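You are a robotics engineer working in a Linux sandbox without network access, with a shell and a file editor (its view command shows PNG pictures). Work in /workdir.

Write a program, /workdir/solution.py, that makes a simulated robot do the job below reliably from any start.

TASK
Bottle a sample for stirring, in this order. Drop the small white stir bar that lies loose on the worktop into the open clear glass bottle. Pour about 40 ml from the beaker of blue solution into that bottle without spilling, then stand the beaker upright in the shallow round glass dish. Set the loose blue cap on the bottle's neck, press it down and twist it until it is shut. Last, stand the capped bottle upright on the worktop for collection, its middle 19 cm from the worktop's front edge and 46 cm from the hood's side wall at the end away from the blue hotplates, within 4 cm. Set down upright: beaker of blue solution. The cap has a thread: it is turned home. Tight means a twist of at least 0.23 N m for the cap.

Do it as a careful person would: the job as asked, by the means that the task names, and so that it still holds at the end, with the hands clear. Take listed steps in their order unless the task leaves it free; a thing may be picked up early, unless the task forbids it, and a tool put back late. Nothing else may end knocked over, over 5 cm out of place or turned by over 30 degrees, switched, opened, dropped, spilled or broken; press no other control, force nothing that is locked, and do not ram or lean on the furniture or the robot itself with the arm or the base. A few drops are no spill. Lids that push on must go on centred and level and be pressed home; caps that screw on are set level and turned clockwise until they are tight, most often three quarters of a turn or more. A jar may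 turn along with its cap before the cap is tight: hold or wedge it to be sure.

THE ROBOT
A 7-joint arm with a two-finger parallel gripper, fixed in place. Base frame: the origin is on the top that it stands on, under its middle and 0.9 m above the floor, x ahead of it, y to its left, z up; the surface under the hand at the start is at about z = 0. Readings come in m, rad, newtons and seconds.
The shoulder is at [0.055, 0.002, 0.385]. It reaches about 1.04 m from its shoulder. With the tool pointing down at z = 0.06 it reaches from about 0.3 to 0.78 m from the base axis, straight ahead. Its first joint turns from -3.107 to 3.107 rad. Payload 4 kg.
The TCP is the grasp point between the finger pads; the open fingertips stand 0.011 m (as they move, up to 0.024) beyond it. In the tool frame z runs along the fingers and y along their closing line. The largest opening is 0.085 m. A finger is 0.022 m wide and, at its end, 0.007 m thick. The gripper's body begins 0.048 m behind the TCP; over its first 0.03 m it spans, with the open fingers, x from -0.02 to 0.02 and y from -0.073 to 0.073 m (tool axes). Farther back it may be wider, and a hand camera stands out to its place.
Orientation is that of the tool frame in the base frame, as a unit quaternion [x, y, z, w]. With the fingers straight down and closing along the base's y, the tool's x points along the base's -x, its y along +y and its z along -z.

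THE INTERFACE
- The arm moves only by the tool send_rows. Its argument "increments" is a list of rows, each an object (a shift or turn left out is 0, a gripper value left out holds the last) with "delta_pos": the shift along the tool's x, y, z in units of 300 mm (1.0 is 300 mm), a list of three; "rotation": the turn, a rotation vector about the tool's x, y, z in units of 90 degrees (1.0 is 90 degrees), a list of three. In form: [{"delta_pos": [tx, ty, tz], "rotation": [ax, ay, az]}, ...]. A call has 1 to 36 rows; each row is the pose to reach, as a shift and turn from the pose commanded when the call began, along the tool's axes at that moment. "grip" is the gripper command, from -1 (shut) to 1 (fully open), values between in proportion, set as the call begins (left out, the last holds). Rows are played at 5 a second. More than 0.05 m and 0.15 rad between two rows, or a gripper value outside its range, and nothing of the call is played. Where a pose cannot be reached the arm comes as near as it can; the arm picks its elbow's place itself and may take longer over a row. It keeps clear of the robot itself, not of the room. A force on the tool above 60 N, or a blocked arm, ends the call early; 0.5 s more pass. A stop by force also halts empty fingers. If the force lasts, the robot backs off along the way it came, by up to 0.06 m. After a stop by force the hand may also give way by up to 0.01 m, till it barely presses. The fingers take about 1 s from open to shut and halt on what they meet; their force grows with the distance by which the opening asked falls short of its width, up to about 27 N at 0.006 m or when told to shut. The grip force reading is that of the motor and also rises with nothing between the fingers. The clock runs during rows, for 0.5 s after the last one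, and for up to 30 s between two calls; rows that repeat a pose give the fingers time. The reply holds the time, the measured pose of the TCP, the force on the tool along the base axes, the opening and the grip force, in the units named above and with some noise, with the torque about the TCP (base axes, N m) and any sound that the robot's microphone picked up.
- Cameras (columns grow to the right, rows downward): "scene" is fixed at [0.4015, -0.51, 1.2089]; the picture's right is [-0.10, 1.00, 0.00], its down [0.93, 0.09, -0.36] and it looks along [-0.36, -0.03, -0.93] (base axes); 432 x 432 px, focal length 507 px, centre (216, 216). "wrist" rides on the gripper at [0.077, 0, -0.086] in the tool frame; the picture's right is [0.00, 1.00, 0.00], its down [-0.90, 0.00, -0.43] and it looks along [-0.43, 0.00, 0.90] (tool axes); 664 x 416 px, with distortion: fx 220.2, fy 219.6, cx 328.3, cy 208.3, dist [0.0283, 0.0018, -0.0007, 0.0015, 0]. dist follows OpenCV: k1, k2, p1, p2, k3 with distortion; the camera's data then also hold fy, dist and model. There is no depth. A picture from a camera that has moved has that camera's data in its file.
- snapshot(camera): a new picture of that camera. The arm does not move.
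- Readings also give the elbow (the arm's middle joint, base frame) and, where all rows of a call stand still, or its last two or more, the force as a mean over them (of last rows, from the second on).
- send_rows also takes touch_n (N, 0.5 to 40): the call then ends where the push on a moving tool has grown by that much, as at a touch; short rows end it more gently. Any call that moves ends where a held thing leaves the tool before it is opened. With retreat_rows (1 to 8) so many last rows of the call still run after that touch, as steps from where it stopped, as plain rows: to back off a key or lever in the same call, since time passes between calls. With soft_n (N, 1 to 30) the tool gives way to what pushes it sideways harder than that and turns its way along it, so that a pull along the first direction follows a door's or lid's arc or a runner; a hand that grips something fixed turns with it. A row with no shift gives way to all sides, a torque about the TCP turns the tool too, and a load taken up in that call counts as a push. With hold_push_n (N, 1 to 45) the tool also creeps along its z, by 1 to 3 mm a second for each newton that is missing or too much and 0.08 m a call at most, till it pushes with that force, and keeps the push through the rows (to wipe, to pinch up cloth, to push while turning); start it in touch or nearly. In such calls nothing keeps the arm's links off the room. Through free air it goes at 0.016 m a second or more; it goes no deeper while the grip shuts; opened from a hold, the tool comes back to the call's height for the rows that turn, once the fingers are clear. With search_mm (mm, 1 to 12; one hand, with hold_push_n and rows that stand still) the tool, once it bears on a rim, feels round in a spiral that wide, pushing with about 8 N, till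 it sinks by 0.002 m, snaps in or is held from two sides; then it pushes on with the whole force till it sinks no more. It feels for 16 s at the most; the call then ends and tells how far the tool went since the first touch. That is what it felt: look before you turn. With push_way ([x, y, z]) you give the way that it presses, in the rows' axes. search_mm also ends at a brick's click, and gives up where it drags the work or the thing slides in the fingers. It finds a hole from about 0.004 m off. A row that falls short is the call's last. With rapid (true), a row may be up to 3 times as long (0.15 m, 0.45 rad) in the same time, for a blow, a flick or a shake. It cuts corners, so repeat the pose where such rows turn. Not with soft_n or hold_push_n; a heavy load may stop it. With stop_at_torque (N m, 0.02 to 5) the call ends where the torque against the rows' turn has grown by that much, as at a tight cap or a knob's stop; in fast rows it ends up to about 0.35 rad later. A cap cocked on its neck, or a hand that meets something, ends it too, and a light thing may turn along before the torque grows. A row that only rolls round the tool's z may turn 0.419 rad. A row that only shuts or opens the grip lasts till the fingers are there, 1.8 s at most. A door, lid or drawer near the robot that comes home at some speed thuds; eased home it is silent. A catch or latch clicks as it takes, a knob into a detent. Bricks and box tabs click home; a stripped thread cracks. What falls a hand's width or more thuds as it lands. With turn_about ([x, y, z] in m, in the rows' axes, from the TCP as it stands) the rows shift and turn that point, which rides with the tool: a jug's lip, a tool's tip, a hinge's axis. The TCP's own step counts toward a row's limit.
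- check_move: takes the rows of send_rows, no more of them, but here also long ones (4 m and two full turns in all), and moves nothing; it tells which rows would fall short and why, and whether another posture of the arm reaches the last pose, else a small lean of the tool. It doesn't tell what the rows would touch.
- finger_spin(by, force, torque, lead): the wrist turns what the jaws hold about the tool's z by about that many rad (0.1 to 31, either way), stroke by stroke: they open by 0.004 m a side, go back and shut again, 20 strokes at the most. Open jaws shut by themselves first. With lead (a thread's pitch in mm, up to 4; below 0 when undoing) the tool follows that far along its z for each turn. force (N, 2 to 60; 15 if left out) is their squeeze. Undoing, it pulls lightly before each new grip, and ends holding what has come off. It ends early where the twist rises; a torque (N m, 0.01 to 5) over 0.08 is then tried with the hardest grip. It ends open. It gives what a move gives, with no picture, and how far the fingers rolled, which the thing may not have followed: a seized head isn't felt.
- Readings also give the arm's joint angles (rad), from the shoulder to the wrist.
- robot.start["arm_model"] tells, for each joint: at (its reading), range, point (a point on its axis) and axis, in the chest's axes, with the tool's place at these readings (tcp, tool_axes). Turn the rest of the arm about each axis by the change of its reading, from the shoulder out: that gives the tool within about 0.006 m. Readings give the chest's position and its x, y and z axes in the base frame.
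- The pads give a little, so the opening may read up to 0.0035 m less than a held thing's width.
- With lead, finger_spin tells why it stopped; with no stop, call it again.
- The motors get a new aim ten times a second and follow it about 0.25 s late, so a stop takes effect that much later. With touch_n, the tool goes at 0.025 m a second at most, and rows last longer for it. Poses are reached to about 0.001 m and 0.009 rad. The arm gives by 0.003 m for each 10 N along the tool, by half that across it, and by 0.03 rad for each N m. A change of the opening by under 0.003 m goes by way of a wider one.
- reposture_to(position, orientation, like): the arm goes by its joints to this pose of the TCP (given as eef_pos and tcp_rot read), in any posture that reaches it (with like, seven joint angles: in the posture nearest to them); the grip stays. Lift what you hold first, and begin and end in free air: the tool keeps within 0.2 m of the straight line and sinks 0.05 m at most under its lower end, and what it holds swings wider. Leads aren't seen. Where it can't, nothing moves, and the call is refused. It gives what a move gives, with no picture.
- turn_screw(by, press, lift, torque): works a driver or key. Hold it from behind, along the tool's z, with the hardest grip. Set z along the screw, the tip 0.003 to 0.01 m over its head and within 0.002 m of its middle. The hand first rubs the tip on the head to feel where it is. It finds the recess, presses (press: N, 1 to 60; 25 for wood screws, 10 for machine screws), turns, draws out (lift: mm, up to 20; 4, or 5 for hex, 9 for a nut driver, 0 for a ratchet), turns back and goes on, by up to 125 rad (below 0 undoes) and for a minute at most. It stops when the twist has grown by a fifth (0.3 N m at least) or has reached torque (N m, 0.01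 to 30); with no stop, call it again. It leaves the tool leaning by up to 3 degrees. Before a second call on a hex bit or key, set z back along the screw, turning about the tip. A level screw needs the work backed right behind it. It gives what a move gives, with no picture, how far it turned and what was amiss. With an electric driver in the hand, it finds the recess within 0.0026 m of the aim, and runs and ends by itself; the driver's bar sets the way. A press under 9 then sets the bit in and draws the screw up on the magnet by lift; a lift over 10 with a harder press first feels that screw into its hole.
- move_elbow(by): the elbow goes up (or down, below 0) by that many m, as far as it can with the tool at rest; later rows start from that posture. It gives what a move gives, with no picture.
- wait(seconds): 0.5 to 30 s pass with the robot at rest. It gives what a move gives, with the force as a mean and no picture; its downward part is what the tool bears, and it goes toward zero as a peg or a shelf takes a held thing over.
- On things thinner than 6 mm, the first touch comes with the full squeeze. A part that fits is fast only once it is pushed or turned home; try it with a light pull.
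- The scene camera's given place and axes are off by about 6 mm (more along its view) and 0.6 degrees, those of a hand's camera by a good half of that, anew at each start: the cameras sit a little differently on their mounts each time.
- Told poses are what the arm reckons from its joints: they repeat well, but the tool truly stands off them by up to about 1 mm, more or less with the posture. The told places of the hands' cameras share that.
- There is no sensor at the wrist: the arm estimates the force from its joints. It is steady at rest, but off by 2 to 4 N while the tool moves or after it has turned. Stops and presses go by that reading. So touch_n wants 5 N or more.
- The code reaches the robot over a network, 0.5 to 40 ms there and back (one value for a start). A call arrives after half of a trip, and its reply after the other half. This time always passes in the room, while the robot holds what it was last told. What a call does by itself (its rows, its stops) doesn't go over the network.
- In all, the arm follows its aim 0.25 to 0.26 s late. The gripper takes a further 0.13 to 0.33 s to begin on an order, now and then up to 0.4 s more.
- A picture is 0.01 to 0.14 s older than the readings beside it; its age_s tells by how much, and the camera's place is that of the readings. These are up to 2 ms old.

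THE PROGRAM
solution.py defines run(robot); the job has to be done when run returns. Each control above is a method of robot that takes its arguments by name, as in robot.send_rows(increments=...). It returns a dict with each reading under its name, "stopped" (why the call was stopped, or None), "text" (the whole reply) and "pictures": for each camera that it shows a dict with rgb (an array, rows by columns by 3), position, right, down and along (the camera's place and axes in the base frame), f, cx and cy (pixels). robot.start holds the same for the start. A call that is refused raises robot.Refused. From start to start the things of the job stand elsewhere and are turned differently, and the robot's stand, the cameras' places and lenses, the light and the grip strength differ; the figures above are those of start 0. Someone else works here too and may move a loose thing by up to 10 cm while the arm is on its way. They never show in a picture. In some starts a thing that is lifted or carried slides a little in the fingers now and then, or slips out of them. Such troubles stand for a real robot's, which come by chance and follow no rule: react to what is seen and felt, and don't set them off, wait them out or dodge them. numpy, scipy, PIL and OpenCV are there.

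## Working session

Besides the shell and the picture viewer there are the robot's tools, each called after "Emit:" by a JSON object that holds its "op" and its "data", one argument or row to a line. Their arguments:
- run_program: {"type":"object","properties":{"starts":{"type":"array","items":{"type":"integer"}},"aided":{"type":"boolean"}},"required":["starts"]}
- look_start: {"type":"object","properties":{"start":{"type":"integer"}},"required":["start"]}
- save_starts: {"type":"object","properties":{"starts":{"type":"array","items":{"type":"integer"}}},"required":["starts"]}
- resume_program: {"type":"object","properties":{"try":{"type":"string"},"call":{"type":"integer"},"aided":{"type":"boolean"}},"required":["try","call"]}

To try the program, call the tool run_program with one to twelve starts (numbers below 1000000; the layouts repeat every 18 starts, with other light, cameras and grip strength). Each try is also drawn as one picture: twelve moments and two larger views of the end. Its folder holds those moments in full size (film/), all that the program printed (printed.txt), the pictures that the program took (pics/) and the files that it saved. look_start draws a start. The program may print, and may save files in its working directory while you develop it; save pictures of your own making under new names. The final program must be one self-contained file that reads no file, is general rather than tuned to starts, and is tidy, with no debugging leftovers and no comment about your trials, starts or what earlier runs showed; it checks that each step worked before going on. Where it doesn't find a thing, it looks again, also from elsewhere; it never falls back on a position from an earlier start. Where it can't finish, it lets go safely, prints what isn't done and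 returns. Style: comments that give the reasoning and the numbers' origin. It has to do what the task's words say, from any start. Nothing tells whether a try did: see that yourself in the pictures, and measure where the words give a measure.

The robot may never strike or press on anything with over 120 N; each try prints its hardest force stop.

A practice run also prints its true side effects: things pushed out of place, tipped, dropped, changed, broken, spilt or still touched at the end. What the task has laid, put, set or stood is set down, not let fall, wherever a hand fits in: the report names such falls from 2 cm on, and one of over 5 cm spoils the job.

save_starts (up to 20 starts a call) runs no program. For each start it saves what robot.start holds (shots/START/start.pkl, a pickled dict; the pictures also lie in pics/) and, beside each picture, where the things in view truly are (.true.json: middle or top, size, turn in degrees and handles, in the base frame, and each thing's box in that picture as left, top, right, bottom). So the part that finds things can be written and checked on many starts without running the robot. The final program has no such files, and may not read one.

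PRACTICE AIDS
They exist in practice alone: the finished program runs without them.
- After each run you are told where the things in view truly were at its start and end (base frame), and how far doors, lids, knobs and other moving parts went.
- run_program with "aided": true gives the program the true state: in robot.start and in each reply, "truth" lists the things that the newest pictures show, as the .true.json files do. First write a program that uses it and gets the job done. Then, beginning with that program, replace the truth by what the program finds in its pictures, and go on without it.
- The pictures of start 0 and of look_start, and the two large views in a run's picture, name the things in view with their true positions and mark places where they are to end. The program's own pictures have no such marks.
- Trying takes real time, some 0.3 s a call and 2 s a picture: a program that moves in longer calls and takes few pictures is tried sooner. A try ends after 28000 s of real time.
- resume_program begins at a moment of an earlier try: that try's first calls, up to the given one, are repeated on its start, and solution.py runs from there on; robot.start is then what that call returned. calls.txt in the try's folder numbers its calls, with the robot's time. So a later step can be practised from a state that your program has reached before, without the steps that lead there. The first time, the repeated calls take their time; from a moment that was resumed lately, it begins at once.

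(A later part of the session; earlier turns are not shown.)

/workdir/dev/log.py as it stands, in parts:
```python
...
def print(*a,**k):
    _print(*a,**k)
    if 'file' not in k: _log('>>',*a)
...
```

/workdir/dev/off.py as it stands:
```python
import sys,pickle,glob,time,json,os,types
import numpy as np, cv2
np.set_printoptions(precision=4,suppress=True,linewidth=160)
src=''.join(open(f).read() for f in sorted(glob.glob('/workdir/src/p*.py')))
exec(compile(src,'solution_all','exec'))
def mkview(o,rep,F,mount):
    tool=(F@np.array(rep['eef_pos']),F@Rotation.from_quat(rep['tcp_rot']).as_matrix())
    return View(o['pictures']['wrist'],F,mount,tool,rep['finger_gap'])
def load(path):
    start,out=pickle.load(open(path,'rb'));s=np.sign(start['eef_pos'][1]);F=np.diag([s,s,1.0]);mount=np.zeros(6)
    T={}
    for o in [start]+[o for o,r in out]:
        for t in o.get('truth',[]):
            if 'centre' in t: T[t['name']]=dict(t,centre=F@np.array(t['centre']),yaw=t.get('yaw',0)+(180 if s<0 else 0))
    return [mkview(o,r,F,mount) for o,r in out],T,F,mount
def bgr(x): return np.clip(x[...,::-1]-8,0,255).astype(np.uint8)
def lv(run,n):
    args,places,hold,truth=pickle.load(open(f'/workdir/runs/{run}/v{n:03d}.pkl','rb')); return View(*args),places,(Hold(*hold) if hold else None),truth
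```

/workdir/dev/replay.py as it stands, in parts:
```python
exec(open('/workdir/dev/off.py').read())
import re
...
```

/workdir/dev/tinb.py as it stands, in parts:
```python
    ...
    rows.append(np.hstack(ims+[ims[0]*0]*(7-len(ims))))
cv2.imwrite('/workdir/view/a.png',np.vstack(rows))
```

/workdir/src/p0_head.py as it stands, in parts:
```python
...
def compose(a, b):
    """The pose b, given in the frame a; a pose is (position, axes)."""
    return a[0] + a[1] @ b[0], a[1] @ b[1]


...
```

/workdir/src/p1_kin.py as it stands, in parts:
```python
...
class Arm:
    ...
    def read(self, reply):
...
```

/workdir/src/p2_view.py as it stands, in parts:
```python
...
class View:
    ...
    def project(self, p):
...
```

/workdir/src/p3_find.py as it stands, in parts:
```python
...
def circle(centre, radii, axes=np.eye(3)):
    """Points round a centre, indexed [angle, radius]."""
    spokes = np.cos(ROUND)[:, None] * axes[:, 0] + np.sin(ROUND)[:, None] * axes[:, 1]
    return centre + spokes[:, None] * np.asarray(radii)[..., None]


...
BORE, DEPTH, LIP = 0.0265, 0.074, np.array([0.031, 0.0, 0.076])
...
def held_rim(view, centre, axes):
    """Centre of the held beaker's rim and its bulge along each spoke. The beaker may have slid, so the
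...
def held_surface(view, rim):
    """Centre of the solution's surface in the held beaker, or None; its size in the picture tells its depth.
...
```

Emit:
{"op": "run_program", "data": {
  "starts": [400,401,402,403,404,405,406,407,408,409,410,411]
}}

```text
start 400: the simulator could not run this start; take another

start 401: the program ran to its end; ended at 468 s after 237 calls; force stops 0; side effects: none; picture: runs/055_start401/film.png
truly, at the start (base frame, m): long stir bar middle [0.039, -0.286, 0.005], turned -37.0 degrees; sample bottle middle [0.009, -0.49, 0.068], turned 158.0 degrees; beaker of blue solution middle [-0.097, -0.801, 0.038], turned 88.0 degrees; glass dish middle [0.03, -0.797, 0.007], turned 43.0 degrees; hood worktop front top [-0.015, -0.41, 0.0], turned 90.0 degrees; cap middle [-0.01, -0.62, 0.013], turned 90.0 degrees
truly, at the end (base frame, m): sample bottle middle [-0.021, -0.605, 0.068], turned -167.0 degrees; beaker of blue solution middle [0.03, -0.798, 0.042], turned 59.0 degrees; glass dish middle [0.03, -0.797, 0.007], turned 43.0 degrees; hood worktop front top [-0.015, -0.41, 0.0], turned 90.0 degrees; cap middle [-0.021, -0.605, 0.129], turned 53.0 degrees; teaspoon middle [-0.18, -0.75, 0.007], turned 95.0 degrees; conical flask middle [-0.21, -0.38, 0.073], turned 90.0 degrees; jar lid middle [-0.31, -0.775, 0.09], turned 90.0 degrees; digital scale tare button middle [-0.174, -0.865, 0.019], slid to -0.0 (shut 0.0, open 0.002); sponge middle [-0.325, -0.635, 0.016]; salt jar middle [-0.31, -0.775, 0.047], turned 90.0 degrees; cork ring middle [-0.335, -0.52, 0.015], turned 90.0 degrees; small funnel middle [-0.33, -0.38, 0.048], turned 90.0 degrees; lab beaker middle [-0.21, -0.26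, 0.048], turned 130.0 degrees; bottle cap middle [-0.45, -0.615, 0.127], turned 76.0 degrees; digital scale middle [-0.26, -0.92, 0.009], turned 90.0 degrees
truly, parts that move: water valve turns from 0 (shut) to 180 (open) degrees: 0 at the start, 0 to 0 on the way, 0 at the end; digital scale tare button slides from 0 (shut) to 2 (open) mm: -0 at the start, -0 to -0 on the way, -0 at the end; dial turns from 0 (shut) to 355 (open) degrees: 0 at the start, 0 to 0 on the way, 0 at the end; nitrogen valve turns from 0 (shut) to 180 (open) degrees: 0 at the start, 0 to 0 on the way, 0 at the end
Next: drop the stir bar into the bottle.
Next: pour 40 ml into the bottle.
Next: stand the beaker in the dish.
Next: set the cap on the bottle.
Next: tighten the cap.
Next: stand the bottle at its place.
Next: see that bottle and bar are at rest.
Done, with 50 ml poured.
clock 459.6 looks 55 real 1950 cpu 62

start 402: the program ran to its end; ended at 465 s after 232 calls; force stops 0; side effects: none; picture: runs/055_start402/film.png
truly, at the start (base frame, m): long stir bar middle [-0.037, 0.408, 0.005], turned 81.0 degrees; sample bottle middle [0.031, 0.496, 0.068], turned 170.0 degrees; beaker of blue solution middle [0.058, 0.72, 0.038], turned -73.0 degrees; glass dish middle [-0.041, 0.772, 0.007], turned 178.0 degrees; hood worktop front top [0.015, 0.41, 0.0], turned -90.0 degrees; conical flask middle [0.21, 0.38, 0.073], turned -90.0 degrees; small funnel middle [0.33, 0.38, 0.048], turned -90.0 degrees; bottle cap middle [0.45, 0.615, 0.127], turned -104.0 degrees; test tube middle [0.458, 0.468, 0.079], turned 119.0 degrees; test tube middle [0.454, 0.499, 0.079], turned 158.0 degrees; test tube middle [0.458, 0.408, 0.079], turned 107.0 degrees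; test tube middle [0.454, 0.529, 0.079], turned 158.0 degrees; lab beaker middle [0.21, 0.26, 0.048], turned -50.0 degrees; cork ring middle [0.335, 0.52, 0.015], turned -90.0 degrees; test tube middle [0.49, 0.438, 0.079], turned 108.0 degrees; test tube middle [0.49, 0.499, 0.079], turned 120.0 degrees
truly, at the end (base frame, m): sample bottle middle [0.02, 0.606, 0.068], turned 46.0 degrees; beaker of blue solution middle [-0.04, 0.771, 0.042], turned -31.0 degrees; glass dish middle [-0.041, 0.772, 0.007], turned 178.0 degrees; hood worktop front top [0.015, 0.41, 0.0], turned -90.0 degrees; cap middle [0.02, 0.606, 0.129], turned 74.0 degrees; teaspoon middle [0.18, 0.75, 0.007], turned -85.0 degrees; conical flask middle [0.21, 0.38, 0.073], turned -90.0 degrees; jar lid middle [0.31, 0.775, 0.09], turned -90.0 degrees; digital scale tare button middle [0.174, 0.865, 0.019], slid to -0.0 (shut 0.0, open 0.002); sponge middle [0.325, 0.635, 0.016]; cork ring middle [0.335, 0.52, 0.015], turned -90.0 degrees; small funnel middle [0.33, 0.38, 0.048], turned -90.0 degrees; lab beaker middle [0.21, 0.26, 0.048], turned -50.0 degrees; digital scale middle [0.26, 0.92, 0.009], turned -90.0 degrees
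truly, parts that move: water valve turns from 0 (shut) to 180 (open) degrees: 0 at the start, 0 to 0 on the way, 0 at the end; digital scale tare button slides from 0 (shut) to 2 (open) mm: -0 at the start, -0 to -0 on the way, -0 at the end; hood fan switch turns from -11 (shut) to 11 (open) degrees: 11 at the start, 11 to 11 on the way, 11 at the end; hood light switch turns from -11 (shut) to 11 (open) degrees: 11 at the start, 11 to 11 on the way, 11 at the end; dial turns from 0 (shut) to 355 (open) degrees: 0 at the start, 0 to 0 on the way, 0 at the end; nitrogen valve turns from 0 (shut) to 180 (open) degrees: 0 at the start, 0 to 0 on the way, 0 at the end
Next: drop the stir bar into the bottle.
Next: pour 40 ml into the bottle.
Next: stand the beaker in the dish.
Next: set the cap on the bottle.
Next: tighten the cap.
Next: stand the bottle at its place.
Next: see that bottle and bar are at rest.
Done, with 43 ml poured.
clock 456.2 looks 50 real 1494 cpu 52

start 403: the program ran to its end; ended at 543 s after 276 calls; force stops 0; side effects: none; picture: runs/055_start403/film.png
truly, at the start (base frame, m): long stir bar middle [-0.101, 0.559, 0.005], turned -75.0 degrees; sample bottle middle [0.032, 0.562, 0.068], turned -82.0 degrees; beaker of blue solution middle [0.002, 0.781, 0.038], turned 143.0 degrees; glass dish middle [-0.047, 0.899, 0.007], turned -145.0 degrees; hood worktop front top [0.015, 0.46, 0.0], turned -90.0 degrees
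truly, at the end (base frame, m): sample bottle middle [0.021, 0.655, 0.068], turned 126.0 degrees; beaker of blue solution middle [-0.046, 0.899, 0.042], turned -89.0 degrees; glass dish middle [-0.047, 0.899, 0.007], turned -145.0 degrees; hood worktop front top [0.015, 0.46, 0.0], turned -90.0 degrees; cap middle [0.021, 0.655, 0.129], turned 46.0 degrees; teaspoon middle [0.18, 0.8, 0.007], turned -85.0 degrees; conical flask middle [0.21, 0.43, 0.073], turned -90.0 degrees; jar lid middle [0.31, 0.825, 0.09], turned -90.0 degrees; digital scale tare button middle [0.174, 0.915, 0.019], slid to -0.0 (shut 0.0, open 0.002); small funnel middle [0.33, 0.43, 0.048], turned -90.0 degrees; lab beaker middle [0.21, 0.31, 0.048], turned -50.0 degrees; digital scale middle [0.26, 0.97, 0.009], turned -90.0 degrees
truly, parts that move: water valve turns from 0 (shut) to 180 (open) degrees: 0 at the start, 0 to 0 on the way, 0 at the end; digital scale tare button slides from 0 (shut) to 2 (open) mm: -0 at the start, -0 to -0 on the way, -0 at the end; hood fan switch turns from -11 (shut) to 11 (open) degrees: 11 at the start, 11 to 11 on the way, 11 at the end; dial turns from 0 (shut) to 355 (open) degrees: 0 at the start, 0 to 0 on the way, 0 at the end; nitrogen valve turns from 0 (shut) to 180 (open) degrees: 0 at the start, 0 to 0 on the way, 0 at the end; hood light switch turns from -11 (shut) to 11 (open) degrees: 11 at the start, 11 to 11 on the way, 11 at the end
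Next: drop the stir bar into the bottle.
Next: pour 40 ml into the bottle.
Next: stand the beaker in the dish.
Next: set the cap on the bottle.
Next: tighten the cap.
Next: stand the bottle at its place.
Next: see that bottle and bar are at rest.
Done, with 40 ml poured.
clock 534.7 looks 58 real 2035 cpu 85

start 404: the program ran to its end; ended at 511 s after 295 calls; force stops 0; side effects: none; picture: runs/055_start404/film.png
truly, at the start (base frame, m): long stir bar middle [0.0, 0.289, 0.005], turned -51.0 degrees; sample bottle middle [0.031, 0.51, 0.068], turned -71.0 degrees; beaker of blue solution middle [-0.046, 0.715, 0.038], turned 78.0 degrees; glass dish middle [0.057, 0.827, 0.007], turned 14.0 degrees; hood worktop front top [0.015, 0.41, 0.0], turned -90.0 degrees; measuring cylinder middle [0.47, 0.27, 0.125], turned -90.0 degrees; test tube middle [0.458, 0.408, 0.079], turned 107.0 degrees; test tube middle [0.488, 0.378, 0.079], turned 144.0 degrees; test tube middle [0.458, 0.468, 0.079], turned 119.0 degrees; small funnel middle [0.33, 0.38, 0.048], turned -90.0 degrees; conical flask middle [0.21, 0.38, 0.073], turned -90.0 degrees; test tube middle [0.49, 0.438, 0.079], turned 108.0 degrees; lab beaker middle [0.21, 0.26, 0.048], turned -50.0 degrees; test tube middle [0.454, 0.499, 0.079], turned 158.0 degrees; digital probe thermometer middle [0.402, 0.261, 0.007], turned -90.0 degrees; test tube middle [0.49, 0.499, 0.079], turned 120.0 degrees
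truly, at the end (base frame, m): sample bottle middle [0.021, 0.602, 0.068], turned 136.0 degrees; beaker of blue solution middle [0.057, 0.826, 0.042], turned -61.0 degrees; glass dish middle [0.057, 0.827, 0.007], turned 14.0 degrees; hood worktop front top [0.015, 0.41, 0.0], turned -90.0 degrees; cap middle [0.021, 0.602, 0.129], turned 45.0 degrees; teaspoon middle [0.18, 0.75, 0.007], turned -85.0 degrees; conical flask middle [0.21, 0.38, 0.073], turned -90.0 degrees; jar lid middle [0.31, 0.775, 0.09], turned -90.0 degrees; digital scale tare button middle [0.174, 0.865, 0.019], slid to -0.0 (shut 0.0, open 0.002); sponge middle [0.325, 0.635, 0.016]; salt jar middle [0.31, 0.775, 0.047], turned -90.0 degrees; cork ring middle [0.335, 0.52, 0.015], turned -90.0 degrees; small funnel middle [0.33, 0.38, 0.048], turned -90.0 degrees; lab beaker middle [0.21, 0.26, 0.048], turned -50.0 degrees; bottle cap middle [0.45, 0.615, 0.127], turned -104.0 degrees; digital scale middle [0.26, 0.92, 0.009], turned -90.0 degrees
truly, parts that move: water valve turns from 0 (shut) to 180 (open) degrees: 0 at the start, 0 to 0 on the way, 0 at the end; digital scale tare button slides from 0 (shut) to 2 (open) mm: -0 at the start, -0 to -0 on the way, -0 at the end; hood fan switch turns from -11 (shut) to 11 (open) degrees: 11 at the start, 11 to 11 on the way, 11 at the end; hood light switch turns from -11 (shut) to 11 (open) degrees: 11 at the start, 11 to 11 on the way, 11 at the end; dial turns from 0 (shut) to 355 (open) degrees: 0 at the start, 0 to 0 on the way, 0 at the end; nitrogen valve turns from 0 (shut) to 180 (open) degrees: 0 at the start, 0 to 0 on the way, 0 at the end
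Next: drop the stir bar into the bottle.
Next: pour 40 ml into the bottle.
Trouble: the beaker is not where it was.
Next: pour 40 ml into the bottle.
Next: stand the beaker in the dish.
Next: set the cap on the bottle.
Next: tighten the cap.
Next: stand the bottle at its place.
Next: see that bottle and bar are at rest.
Done, with 43 ml poured.
clock 502.4 looks 72 real 1952 cpu 82

start 405: the program ran to its end; ended at 491 s after 246 calls; force stops 0; side effects: none; picture: runs/055_start405/film.png
truly, at the start (base frame, m): long stir bar middle [-0.042, 0.43, 0.005], turned 139.0 degrees; sample bottle middle [0.004, 0.521, 0.068], turned -77.0 degrees; beaker of blue solution middle [0.101, 0.506, 0.038], turned -7.0 degrees; glass dish middle [0.038, 0.781, 0.007], turned 53.0 degrees; hood worktop front top [0.015, 0.41, 0.0], turned -90.0 degrees; conical flask middle [0.21, 0.38, 0.073], turned -90.0 degrees; lab beaker middle [0.21, 0.26, 0.048], turned -50.0 degrees; small funnel middle [0.33, 0.38, 0.048], turned -90.0 degrees; cork ring middle [0.335, 0.52, 0.015], turned -90.0 degrees; test tube middle [0.458, 0.408, 0.079], turned 107.0 degrees; test tube middle [0.458, 0.468, 0.079], turned 119.0 degrees; test tube middle [0.454, 0.499, 0.079], turned 158.0 degrees; bottle cap middle [0.45, 0.615, 0.127], turned -104.0 degrees; test tube middle [0.454, 0.529, 0.079], turned 158.0 degrees; cap middle [0.01, 0.62, 0.013], turned -90.0 degrees; beaker of water middle [0.21, 0.15, 0.048], turned -90.0 degrees
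truly, at the end (base frame, m): sample bottle middle [0.019, 0.607, 0.068], turned 22.0 degrees; beaker of blue solution middle [0.039, 0.784, 0.042], turned -121.0 degrees; glass dish middle [0.038, 0.781, 0.007], turned 53.0 degrees; hood worktop front top [0.015, 0.41, 0.0], turned -90.0 degrees; cap middle [0.019, 0.607, 0.129], turned -65.0 degrees; teaspoon middle [0.18, 0.75, 0.007], turned -85.0 degrees; conical flask middle [0.21, 0.38, 0.073], turned -90.0 degrees; digital scale tare button middle [0.174, 0.865, 0.019], slid to -0.0 (shut 0.0, open 0.002); sponge middle [0.325, 0.635, 0.016]; cork ring middle [0.335, 0.52, 0.015], turned -90.0 degrees; lab beaker middle [0.21, 0.26, 0.048], turned -50.0 degrees; digital scale middle [0.26, 0.92, 0.009], turned -90.0 degrees
truly, parts that move: water valve turns from 0 (shut) to 180 (open) degrees: 0 at the start, 0 to 0 on the way, 0 at the end; digital scale tare button slides from 0 (shut) to 2 (open) mm: -0 at the start, -0 to -0 on the way, -0 at the end; hood fan switch turns from -11 (shut) to 11 (open) degrees: 11 at the start, 11 to 11 on the way, 11 at the end; hood light switch turns from -11 (shut) to 11 (open) degrees: 11 at the start, 11 to 11 on the way, 11 at the end; dial turns from 0 (shut) to 355 (open) degrees: 0 at the start, 0 to 0 on the way, 0 at the end; nitrogen valve turns from 0 (shut) to 180 (open) degrees: 0 at the start, 0 to 0 on the way, 0 at the end
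Next: drop the stir bar into the bottle.
Next: pour 40 ml into the bottle.
Next: stand the beaker in the dish.
Next: set the cap on the bottle.
Next: tighten the cap.
Next: stand the bottle at its place.
Next: see that bottle and bar are at rest.
Done, with 40 ml poured.
clock 482.3 looks 60 real 1478 cpu 70

start 406: the program ran to its end; ended at 544 s after 285 calls; force stops 0; side effects: none; picture: runs/055_start406/film.png
truly, at the start (base frame, m): long stir bar middle [-0.025, 0.327, 0.005], turned 109.0 degrees; sample bottle middle [-0.013, 0.495, 0.068], turned -111.0 degrees; beaker of blue solution middle [0.129, 0.615, 0.038], turned -22.0 degrees; glass dish middle [0.078, 0.809, 0.007], turned -161.0 degrees; hood worktop front top [0.015, 0.41, 0.0], turned -90.0 degrees; conical flask middle [0.21, 0.38, 0.073], turned -90.0 degrees; measuring cylinder middle [0.47, 0.27, 0.125], turned -90.0 degrees; test tube middle [0.458, 0.408, 0.079], turned 107.0 degrees; lab beaker middle [0.21, 0.26, 0.048], turned -50.0 degrees; small funnel middle [0.33, 0.38, 0.048], turned -90.0 degrees; test tube middle [0.488, 0.378, 0.079], turned 144.0 degrees; test tube middle [0.458, 0.469, 0.079], turned 119.0 degrees; test tube middle [0.49, 0.438, 0.079], turned 108.0 degrees; test tube middle [0.454, 0.499, 0.079], turned 158.0 degrees; test tube middle [0.454, 0.529, 0.079], turned 158.0 degrees
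truly, at the end (base frame, m): sample bottle middle [0.018, 0.604, 0.068], turned 15.0 degrees; beaker of blue solution middle [0.076, 0.808, 0.042], turned -30.0 degrees; glass dish middle [0.078, 0.809, 0.007], turned -161.0 degrees; hood worktop front top [0.015, 0.41, 0.0], turned -90.0 degrees; cap middle [0.018, 0.604, 0.129], turned -36.0 degrees; teaspoon middle [0.18, 0.75, 0.007], turned -85.0 degrees; conical flask middle [0.21, 0.38, 0.073], turned -90.0 degrees; jar lid middle [0.31, 0.775, 0.09], turned -90.0 degrees; digital scale tare button middle [0.174, 0.865, 0.019], slid to -0.0 (shut 0.0, open 0.002); sponge middle [0.325, 0.635, 0.016]; salt jar middle [0.31, 0.775, 0.047], turned -90.0 degrees; cork ring middle [0.335, 0.52, 0.015], turned -90.0 degrees; small funnel middle [0.33, 0.38, 0.048], turned -90.0 degrees; lab beaker middle [0.21, 0.26, 0.048], turned -50.0 degrees; bottle cap middle [0.45, 0.615, 0.127], turned -104.0 degrees; digital scale middle [0.26, 0.92, 0.009], turned -90.0 degrees
truly, parts that move: water valve turns from 0 (shut) to 180 (open) degrees: 0 at the start, 0 to 0 on the way, 0 at the end; digital scale tare button slides from 0 (shut) to 2 (open) mm: -0 at the start, -0 to -0 on the way, -0 at the end; hood fan switch turns from -11 (shut) to 11 (open) degrees: 11 at the start, 11 to 11 on the way, 11 at the end; hood light switch turns from -11 (shut) to 11 (open) degrees: 11 at the start, 11 to 11 on the way, 11 at the end; dial turns from 0 (shut) to 355 (open) degrees: 0 at the start, 0 to 0 on the way, 0 at the end; nitrogen valve turns from 0 (shut) to 180 (open) degrees: 0 at the start, 0 to 0 on the way, 0 at the end
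Next: drop the stir bar into the bottle.
Next: pour 40 ml into the bottle.
Next: stand the beaker in the dish.
Next: set the cap on the bottle.
Next: tighten the cap.
Next: stand the bottle at its place.
Next: see that bottle and bar are at rest.
Done, with 42 ml poured.
clock 535.3 looks 65 real 2200 cpu 110

start 407: the program ran to its end; ended at 507 s after 263 calls; force stops 0; side effects: none; picture: runs/055_start407/film.png
truly, at the start (base frame, m): long stir bar middle [0.08, -0.426, 0.005], turned 13.0 degrees; sample bottle middle [-0.007, -0.512, 0.068], turned -163.0 degrees; beaker of blue solution middle [0.079, -0.707, 0.038], turned -174.0 degrees; glass dish middle [-0.036, -0.869, 0.007], turned 95.0 degrees; hood worktop front top [-0.015, -0.41, 0.0], turned 90.0 degrees; lab beaker middle [-0.21, -0.26, 0.048], turned 130.0 degrees; conical flask middle [-0.21, -0.38, 0.073], turned 90.0 degrees; measuring cylinder middle [-0.47, -0.27, 0.125], turned 90.0 degrees
truly, at the end (base frame, m): sample bottle middle [-0.021, -0.606, 0.068], turned 121.0 degrees; beaker of blue solution middle [-0.036, -0.868, 0.042], turned 119.0 degrees; glass dish middle [-0.036, -0.869, 0.007], turned 95.0 degrees; hood worktop front top [-0.015, -0.41, 0.0], turned 90.0 degrees; cap middle [-0.021, -0.606, 0.129], turned -58.0 degrees; teaspoon middle [-0.18, -0.75, 0.007], turned 95.0 degrees; conical flask middle [-0.21, -0.38, 0.073], turned 90.0 degrees; digital scale tare button middle [-0.174, -0.865, 0.019], slid to -0.0 (shut 0.0, open 0.002); sponge middle [-0.325, -0.635, 0.016]; cork ring middle [-0.335, -0.52, 0.015], turned 90.0 degrees; lab beaker middle [-0.21, -0.26, 0.048], turned 130.0 degrees; digital scale middle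 [-0.26, -0.92, 0.009], turned 90.0 degrees
truly, parts that move: water valve turns from 0 (shut) to 180 (open) degrees: 0 at the start, 0 to 0 on the way, 0 at the end; digital scale tare button slides from 0 (shut) to 2 (open) mm: -0 at the start, -0 to -0 on the way, -0 at the end; hood fan switch turns from -11 (shut) to 11 (open) degrees: 11 at the start, 11 to 11 on the way, 11 at the end; hood light switch turns from -11 (shut) to 11 (open) degrees: 11 at the start, 11 to 11 on the way, 11 at the end; dial turns from 0 (shut) to 355 (open) degrees: 0 at the start, 0 to 0 on the way, 0 at the end; nitrogen valve turns from 0 (shut) to 180 (open) degrees: 0 at the start, 0 to 0 on the way, 0 at the end
Next: drop the stir bar into the bottle.
Next: pour 40 ml into the bottle.
Next: stand the beaker in the dish.
Next: set the cap on the bottle.
Next: tighten the cap.
Next: stand the bottle at its place.
Next: see that bottle and bar are at rest.
Done, with 41 ml poured.
clock 498.9 looks 58 real 1555 cpu 59

start 408: the program ran to its end; ended at 603 s after 323 calls; force stops 0; side effects: none; picture: runs/055_start408/film.png
truly, at the start (base frame, m): long stir bar middle [0.091, -0.365, 0.005], turned 3.0 degrees; sample bottle middle [0.013, -0.538, 0.068], turned 111.0 degrees; beaker of blue solution middle [0.076, -0.695, 0.038], turned -34.0 degrees; glass dish middle [0.073, -0.817, 0.009], turned 50.0 degrees; hood worktop front top [-0.015, -0.41, 0.0], turned 90.0 degrees; conical flask middle [-0.21, -0.38, 0.073], turned 90.0 degrees; lab beaker middle [-0.21, -0.26, 0.048], turned 130.0 degrees
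truly, at the end (base frame, m): sample bottle middle [-0.022, -0.604, 0.068], turned 127.0 degrees; beaker of blue solution middle [0.073, -0.816, 0.043], turned 56.0 degrees; glass dish middle [0.073, -0.817, 0.008], turned 50.0 degrees; hood worktop front top [-0.015, -0.41, 0.0], turned 90.0 degrees; cap middle [-0.022, -0.604, 0.129], turned 34.0 degrees; teaspoon middle [-0.18, -0.75, 0.007], turned 95.0 degrees; conical flask middle [-0.21, -0.38, 0.073], turned 90.0 degrees; jar lid middle [-0.31, -0.775, 0.09], turned 90.0 degrees; digital scale tare button middle [-0.174, -0.865, 0.019], slid to -0.0 (shut 0.0, open 0.002); cork ring middle [-0.335, -0.52, 0.015], turned 90.0 degrees; small funnel middle [-0.33, -0.38, 0.048], turned 90.0 degrees; lab beaker middle [-0.21, -0.26, 0.048], turned 130.0 degrees; digital scale middle [-0.26, -0.92, 0.009], turned 90.0 degrees
truly, parts that move: water valve turns from 0 (shut) to 180 (open) degrees: 0 at the start, 0 to 0 on the way, 0 at the end; digital scale tare button slides from 0 (shut) to 2 (open) mm: -0 at the start, -0 to -0 on the way, -0 at the end; hood fan switch turns from -11 (shut) to 11 (open) degrees: 11 at the start, 11 to 11 on the way, 11 at the end; hood light switch turns from -11 (shut) to 11 (open) degrees: 11 at the start, 11 to 11 on the way, 11 at the end; dial turns from 0 (shut) to 355 (open) degrees: 0 at the start, 0 to 0 on the way, 0 at the end; nitrogen valve turns from 0 (shut) to 180 (open) degrees: 0 at the start, 0 to 0 on the way, 0 at the end
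Next: drop the stir bar into the bottle.
Trouble: the bar does not show in the bottle.
Next: pour 40 ml into the bottle.
Next: stand the beaker in the dish.
Next: set the cap on the bottle.
Next: tighten the cap.
Next: stand the bottle at its place.
Next: see that bottle and bar are at rest.
Done, with 40 ml poured.
clock 594.3 looks 78 real 1617 cpu 76

start 409: the program ran to its end; ended at 417 s after 228 calls; force stops 0; side effects: none; picture: runs/055_start409/film.png
truly, at the start (base frame, m): long stir bar middle [0.111, 0.312, 0.005], turned 54.0 degrees; sample bottle middle [0.021, 0.515, 0.068], turned -106.0 degrees; beaker of blue solution middle [0.045, 0.415, 0.038], turned 41.0 degrees; glass dish middle [0.017, 0.859, 0.007], turned 74.0 degrees; hood worktop front top [0.015, 0.41, 0.0], turned -90.0 degrees
truly, at the end (base frame, m): sample bottle middle [0.021, 0.604, 0.068], turned 104.0 degrees; beaker of blue solution middle [0.016, 0.859, 0.042], turned -90.0 degrees; glass dish middle [0.017, 0.859, 0.007], turned 74.0 degrees; hood worktop front top [0.015, 0.41, 0.0], turned -90.0 degrees; cap middle [0.021, 0.604, 0.129], turned 47.0 degrees; teaspoon middle [0.18, 0.75, 0.007], turned -85.0 degrees; conical flask middle [0.21, 0.38, 0.073], turned -90.0 degrees; jar lid middle [0.31, 0.775, 0.09], turned -90.0 degrees; digital scale tare button middle [0.174, 0.865, 0.019], slid to -0.0 (shut 0.0, open 0.002); sponge middle [0.325, 0.635, 0.016]; salt jar middle [0.31, 0.775, 0.047], turned -90.0 degrees; cork ring middle [0.335, 0.52, 0.015], turned -90.0 degrees; small funnel middle [0.33, 0.38, 0.048], turned -90.0 degrees; lab beaker middle [0.21, 0.26, 0.048], turned -50.0 degrees; bottle cap middle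 [0.45, 0.615, 0.127], turned -104.0 degrees; digital scale middle [0.26, 0.92, 0.009], turned -90.0 degrees
truly, parts that move: water valve turns from 0 (shut) to 180 (open) degrees: 0 at the start, 0 to 0 on the way, 0 at the end; digital scale tare button slides from 0 (shut) to 2 (open) mm: -0 at the start, -0 to -0 on the way, -0 at the end; hood fan switch turns from -11 (shut) to 11 (open) degrees: 11 at the start, 11 to 11 on the way, 11 at the end; hood light switch turns from -11 (shut) to 11 (open) degrees: 11 at the start, 11 to 11 on the way, 11 at the end; dial turns from 0 (shut) to 355 (open) degrees: 0 at the start, 0 to 0 on the way, 0 at the end; nitrogen valve turns from 0 (shut) to 180 (open) degrees: 0 at the start, 0 to 0 on the way, 0 at the end
Next: drop the stir bar into the bottle.
Next: pour 40 ml into the bottle.
Next: stand the beaker in the dish.
Next: set the cap on the bottle.
Next: tighten the cap.
Next: stand the bottle at its place.
Next: see that bottle and bar are at rest.
Done, with 41 ml poured.
clock 408.8 looks 57 real 1388 cpu 57

start 410: the program ran to its end; ended at 693 s after 353 calls; force stops 0; side effects: none; picture: runs/055_start410/film.png
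truly, at the start (base frame, m): long stir bar middle [0.13, 0.56, 0.005], turned -8.0 degrees; sample bottle middle [0.024, 0.49, 0.068], turned 95.0 degrees; beaker of blue solution middle [-0.042, 0.732, 0.038], turned 70.0 degrees; glass dish middle [0.034, 0.901, 0.007], turned -47.0 degrees; hood worktop front top [0.015, 0.41, 0.0], turned -90.0 degrees; measuring cylinder middle [0.47, 0.27, 0.125], turned -90.0 degrees; test tube middle [0.458, 0.408, 0.079], turned 107.0 degrees; conical flask middle [0.21, 0.38, 0.073], turned -90.0 degrees; lab beaker middle [0.21, 0.26, 0.048], turned -50.0 degrees; test tube middle [0.488, 0.378, 0.079], turned 144.0 degrees; small funnel middle [0.33, 0.38, 0.048], turned -90.0 degrees; test tube middle [0.458, 0.469, 0.079], turned 119.0 degrees; test tube middle [0.49, 0.438, 0.079], turned 108.0 degrees; test tube middle [0.454, 0.499, 0.079], turned 158.0 degrees; digital probe thermometer middle [0.402, 0.261, 0.007], turned -90.0 degrees; beaker of water middle [0.21, 0.15, 0.048], turned -90.0 degrees
truly, at the end (base frame, m): sample bottle middle [0.022, 0.604, 0.068], turned -74.0 degrees; beaker of blue solution middle [0.034, 0.901, 0.042], turned -60.0 degrees; glass dish middle [0.034, 0.901, 0.007], turned -47.0 degrees; hood worktop front top [0.015, 0.41, 0.0], turned -90.0 degrees; cap middle [0.022, 0.604, 0.129], turned 28.0 degrees; teaspoon middle [0.18, 0.75, 0.007], turned -85.0 degrees; conical flask middle [0.21, 0.38, 0.073], turned -90.0 degrees; jar lid middle [0.31, 0.775, 0.09], turned -90.0 degrees; digital scale tare button middle [0.174, 0.865, 0.019], slid to -0.0 (shut 0.0, open 0.002); sponge middle [0.325, 0.635, 0.016]; salt jar middle [0.31, 0.775, 0.047], turned -90.0 degrees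; cork ring middle [0.335, 0.52, 0.015], turned -90.0 degrees; small funnel middle [0.33, 0.38, 0.048], turned -90.0 degrees; lab beaker middle [0.21, 0.26, 0.048], turned -50.0 degrees; bottle cap middle [0.45, 0.615, 0.127], turned -104.0 degrees; digital scale middle [0.26, 0.92, 0.009], turned -90.0 degrees
truly, parts that move: water valve turns from 0 (shut) to 180 (open) degrees: 0 at the start, 0 to 0 on the way, 0 at the end; digital scale tare button slides from 0 (shut) to 2 (open) mm: -0 at the start, -0 to -0 on the way, -0 at the end; hood fan switch turns from -11 (shut) to 11 (open) degrees: 11 at the start, 11 to 11 on the way, 11 at the end; hood light switch turns from -11 (shut) to 11 (open) degrees: 11 at the start, 11 to 11 on the way, 11 at the end; dial turns from 0 (shut) to 355 (open) degrees: 0 at the start, 0 to 0 on the way, 0 at the end
Next: drop the stir bar into the bottle.
Next: pour 40 ml into the bottle.
Trouble: the beaker's rim does not show where the hand should hold it.
Next: pour 40 ml into the bottle.
Trouble: there is no clear way to the bottle with the beaker.
Next: pour 40 ml into the bottle.
Next: stand the beaker in the dish.
Next: set the cap on the bottle.
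Next: tighten the cap.
Next: stand the bottle at its place.
Next: see that bottle and bar are at rest.
Done, with 43 ml poured.
clock 685.2 looks 87 real 2126 cpu 111

start 411: the program ran to its end; ended at 394 s after 211 calls; force stops 0; side effects: none; picture: runs/055_start411/film.png
truly, at the start (base frame, m): long stir bar middle [-0.015, -0.239, 0.005], turned 19.0 degrees; sample bottle middle [0.011, -0.524, 0.068], turned -166.0 degrees; beaker of blue solution middle [0.086, -0.653, 0.039], turned 54.0 degrees; glass dish middle [0.061, -0.772, 0.007], turned -37.0 degrees; hood worktop front top [-0.015, -0.41, 0.0], turned 90.0 degrees
truly, at the end (base frame, m): sample bottle middle [-0.021, -0.605, 0.068], turned 27.0 degrees; beaker of blue solution middle [0.061, -0.774, 0.042], turned 29.0 degrees; glass dish middle [0.061, -0.772, 0.007], turned -37.0 degrees; hood worktop front top [-0.015, -0.41, 0.0], turned 90.0 degrees; cap middle [-0.021, -0.605, 0.129], turned -149.0 degrees; teaspoon middle [-0.18, -0.75, 0.007], turned 95.0 degrees; conical flask middle [-0.21, -0.38, 0.073], turned 90.0 degrees; digital scale tare button middle [-0.174, -0.865, 0.019], slid to -0.0 (shut 0.0, open 0.002); salt jar middle [-0.31, -0.775, 0.047], turned 90.0 degrees; cork ring middle [-0.335, -0.52, 0.015], turned 90.0 degrees; lab beaker middle [-0.21, -0.26, 0.048], turned 130.0 degrees; bottle cap middle [-0.45, -0.615, 0.127], turned 76.0 degrees; digital scale middle [-0.26, -0.92, 0.009], turned 90.0 degrees
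truly, parts that move: water valve turns from 0 (shut) to 180 (open) degrees: 0 at the start, 0 to 0 on the way, 0 at the end; digital scale tare button slides from 0 (shut) to 2 (open) mm: -0 at the start, -0 to -0 on the way, -0 at the end; hood fan switch turns from -11 (shut) to 11 (open) degrees: 11 at the start, 11 to 11 on the way, 11 at the end; hood light switch turns from -11 (shut) to 11 (open) degrees: 11 at the start, 11 to 11 on the way, 11 at the end; dial turns from 0 (shut) to 355 (open) degrees: 0 at the start, 0 to 0 on the way, 0 at the end
Next: drop the stir bar into the bottle.
Next: pour 40 ml into the bottle.
Next: stand the beaker in the dish.
Next: set the cap on the bottle.
Next: tighten the cap.
Next: stand the bottle at its place.
Next: see that bottle and bar are at rest.
Done, with 41 ml poured.
clock 386.4 looks 55 real 1607 cpu 52
```

```bash
cd /workdir; for s in 401 402 403 404 405 406 407 408 409 410 411; do echo $s $(grep "END gauge" runs/055_start$s/log.txt | awk '{print $3}'); done; awk '/Next: pour/{f=1} f{print} /Next: stand the beaker/{exit}' runs/055_start401/log.txt | sed 's/ q \[.*//; s/the commanded pose is now the measured one//' | grep -v "^CALL\|END plan" | cut -c1-150 | tail -42
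```

```text
401 77.1 78.0 48.8 48.2 26.9
402 77.8 76.4 35.0
403 77.9 79.4 38.3
404 76.7 76.4 33.6
405 78.4 78.9 38.1
406 77.3 77.5 35.0
407 78.2 78.5 37.5
408 78.5 78.0 38.6
409 78.6 77.7 38.1
410 78.0 76.4 77.9 34.9
411 77.7 78.1 36.5
LOOK 19
END sight ([0.0971, 0.799, 0.077], np.float64(0.92)) 0.1s
END approach  5.3s
  135.0 [0.0973, 0.799, 0.0444] az73 l45 gap 0.0853 ff 0.0 F [-0.4, 1.8, 0.8] Tz -0.19
END feel_down -0.0005999999999999964 0.0s
  137.0 [0.0971, 0.7991, 0.0445] az73 l45 gap 0.0536 ff 27.9 F [-0.3, 2.2, 0.8] Tz -0.23
  139.5 [0.0965, 0.7981, 0.2147] az73 l45 gap 0.0536 ff 28.0 F [-0.2, 0.4, -4.2] Tz -0.33
LOOK 20
END gauge 77.1 0.1s
  146.7 [-0.116, 0.5175, 0.2139] az-15 l45 gap 0.0536 ff 27.3 F [0.3, 3.4, -2.6] Tz -0.7
LOOK 21
END undisturbed True 0.3s
END bring  0.5s
  148.7 [-0.0444, 0.4911, 0.2136] az-15 l45 gap 0.0536 ff 27.9 F [0.1, 0.4, -0.1] Tz -0.19
LOOK 22
END gauge 78.0 0.2s
  154.0 [-0.0572, 0.4911, 0.1548] az-10 l2 gap 0.0536 ff 28.0 F [0.6, 3.2, -1.8] Tz -0.28
LOOK 23
END follow_mouth True 0.1s
LOOK 24
  155.2 [-0.0545, 0.4892, 0.1543] az-11 l-2 gap 0.0536 ff 27.7 F [0.6, 3.3, -0.4] Tz -0.37
  159.1 [-0.0547, 0.4897, 0.1539] az-11 l-1 gap 0.0536 ff 27.9 F [0.0, 2.6, -0.7] Tz -0.37
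  163.0 [-0.043, 0.4896, 0.2148] az-15 l45 gap 0.0536 ff 27.6 F [0.2, 2.8, -1.7] Tz -0.66
LOOK 25
END gauge 48.8 0.2s
  167.5 [-0.1065, 0.5163, 0.2134] az-16 l42 gap 0.0536 ff 28.0 F [-0.4, 2.1, -1.2] Tz -0.55
LOOK 26
END undisturbed True 0.3s
END bring  0.5s
  169.3 [-0.0461, 0.4899, 0.2154] az-16 l42 gap 0.0536 ff 28.1 F [0.2, 2.6, -0.2] Tz -0.43
LOOK 27
END gauge 48.2 0.2s
  176.0 [-0.0558, 0.4906, 0.1568] az-12 l-10 gap 0.0536 ff 28.0 F [0.4, 2.2, -1.6] Tz -0.42
LOOK 28
END follow_mouth True 0.1s
LOOK 29
  177.1 [-0.0526, 0.4897, 0.1578] az-12 l-14 gap 0.0536 ff 27.6 F [1.6, 2.7, -0.4] Tz -0.26
  180.8 [-0.0527, 0.4897, 0.1576] az-12 l-14 gap 0.0536 ff 27.4 F [-0.3, 3.6, -1.0] Tz -0.19
  184.8 [-0.0441, 0.4898, 0.2148] az-16 l42 gap 0.0536 ff 27.8 F [-0.4, 2.7, -1.5] Tz -0.63
LOOK 30
END gauge 26.9 0.2s
>> Next: stand the beaker in the dish.
```

```bash
cd /workdir; cat > dev/tgauge.py <<'EOF'
exec(open('/workdir/dev/off.py').read())
ims=[]
for a in sys.argv[2:]:
    run,ns=a.split(':')
    for n in map(int,ns.split(',')):
        v,places,hold,truth=lv(run,n); v.open[:]=1
        base,axes=compose(v.tool,hold.pose)
        rim,bulge=held_rim(v,base+axes[:,2]*LIP[2],axes); s=held_surface(v,rim)
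        im=cv2.resize(bgr(v.rgb),None,fx=2,fy=2,interpolation=cv2.INTER_CUBIC)
        for c,r,ax,col in ((rim,BORE-0.0005,axes,(0,255,0)),(s,BORE,np.eye(3),(0,0,255))):
            if c is not None:
                for u in v.project(circle(c,[r],ax)[::3,0]): cv2.circle(im,tuple((2*u+0.5).astype(int)),1,col,-1)
        im=im[150:650,430:890].copy()
        t='%s %d in%.2f'%(run[9:],n,(np.abs(bulge)<0.0008).mean())
        if s is not None: d=np.linalg.norm(rim-s); t+=' ml%.1f tip%.1f'%(1e6*np.pi*BORE**2*(DEPTH-d),np.degrees(np.linalg.norm(np.cross(axes[:,2],(rim-s)/d))))
        print(t,'rim in tool',np.round(1000*v.tool[1].T@(rim-v.tool[0]),1),'surf in tool',None if s is None else np.round(1000*v.tool[1].T@(s-v.tool[0]),1))
        cv2.putText(im,t,(3,16),0,0.55,(0,0,255),2); ims.append(im)
cols=int(sys.argv[1])
while len(ims)%cols: ims.append(ims[0]*0)
cv2.imwrite('/workdir/view/a.png',np.vstack([np.hstack(ims[i:i+cols]) for i in range(0,len(ims),cols)]))
EOF
python3 dev/tgauge.py 3 055_start401:20,22,24,25,27,30
```

```text
401 20 in0.89 ml77.1 tip0.5 rim in tool [ 22.8   1.  -21.4] surf in tool [-5.   0.8  6. ]
401 22 in0.88 ml78.0 tip0.4 rim in tool [ 22.7   1.1 -21.4] surf in tool [-4.8  1.   5.7]
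401 24 in0.81 rim in tool [ 21.3   0.3 -20.6] surf in tool None
401 25 in0.91 ml48.8 tip3.3 rim in tool [ 21.    0.4 -20.1] surf in tool [-13.6   0.5  18.6]
401 27 in0.89 ml48.2 tip0.6 rim in tool [ 20.9   0.4 -20.2] surf in tool [-13.4   0.4  19.1]
401 30 in0.87 ml26.9 tip0.6 rim in tool [ 20.7   0.6 -20. ] surf in tool [-20.    0.7  26.6]
```

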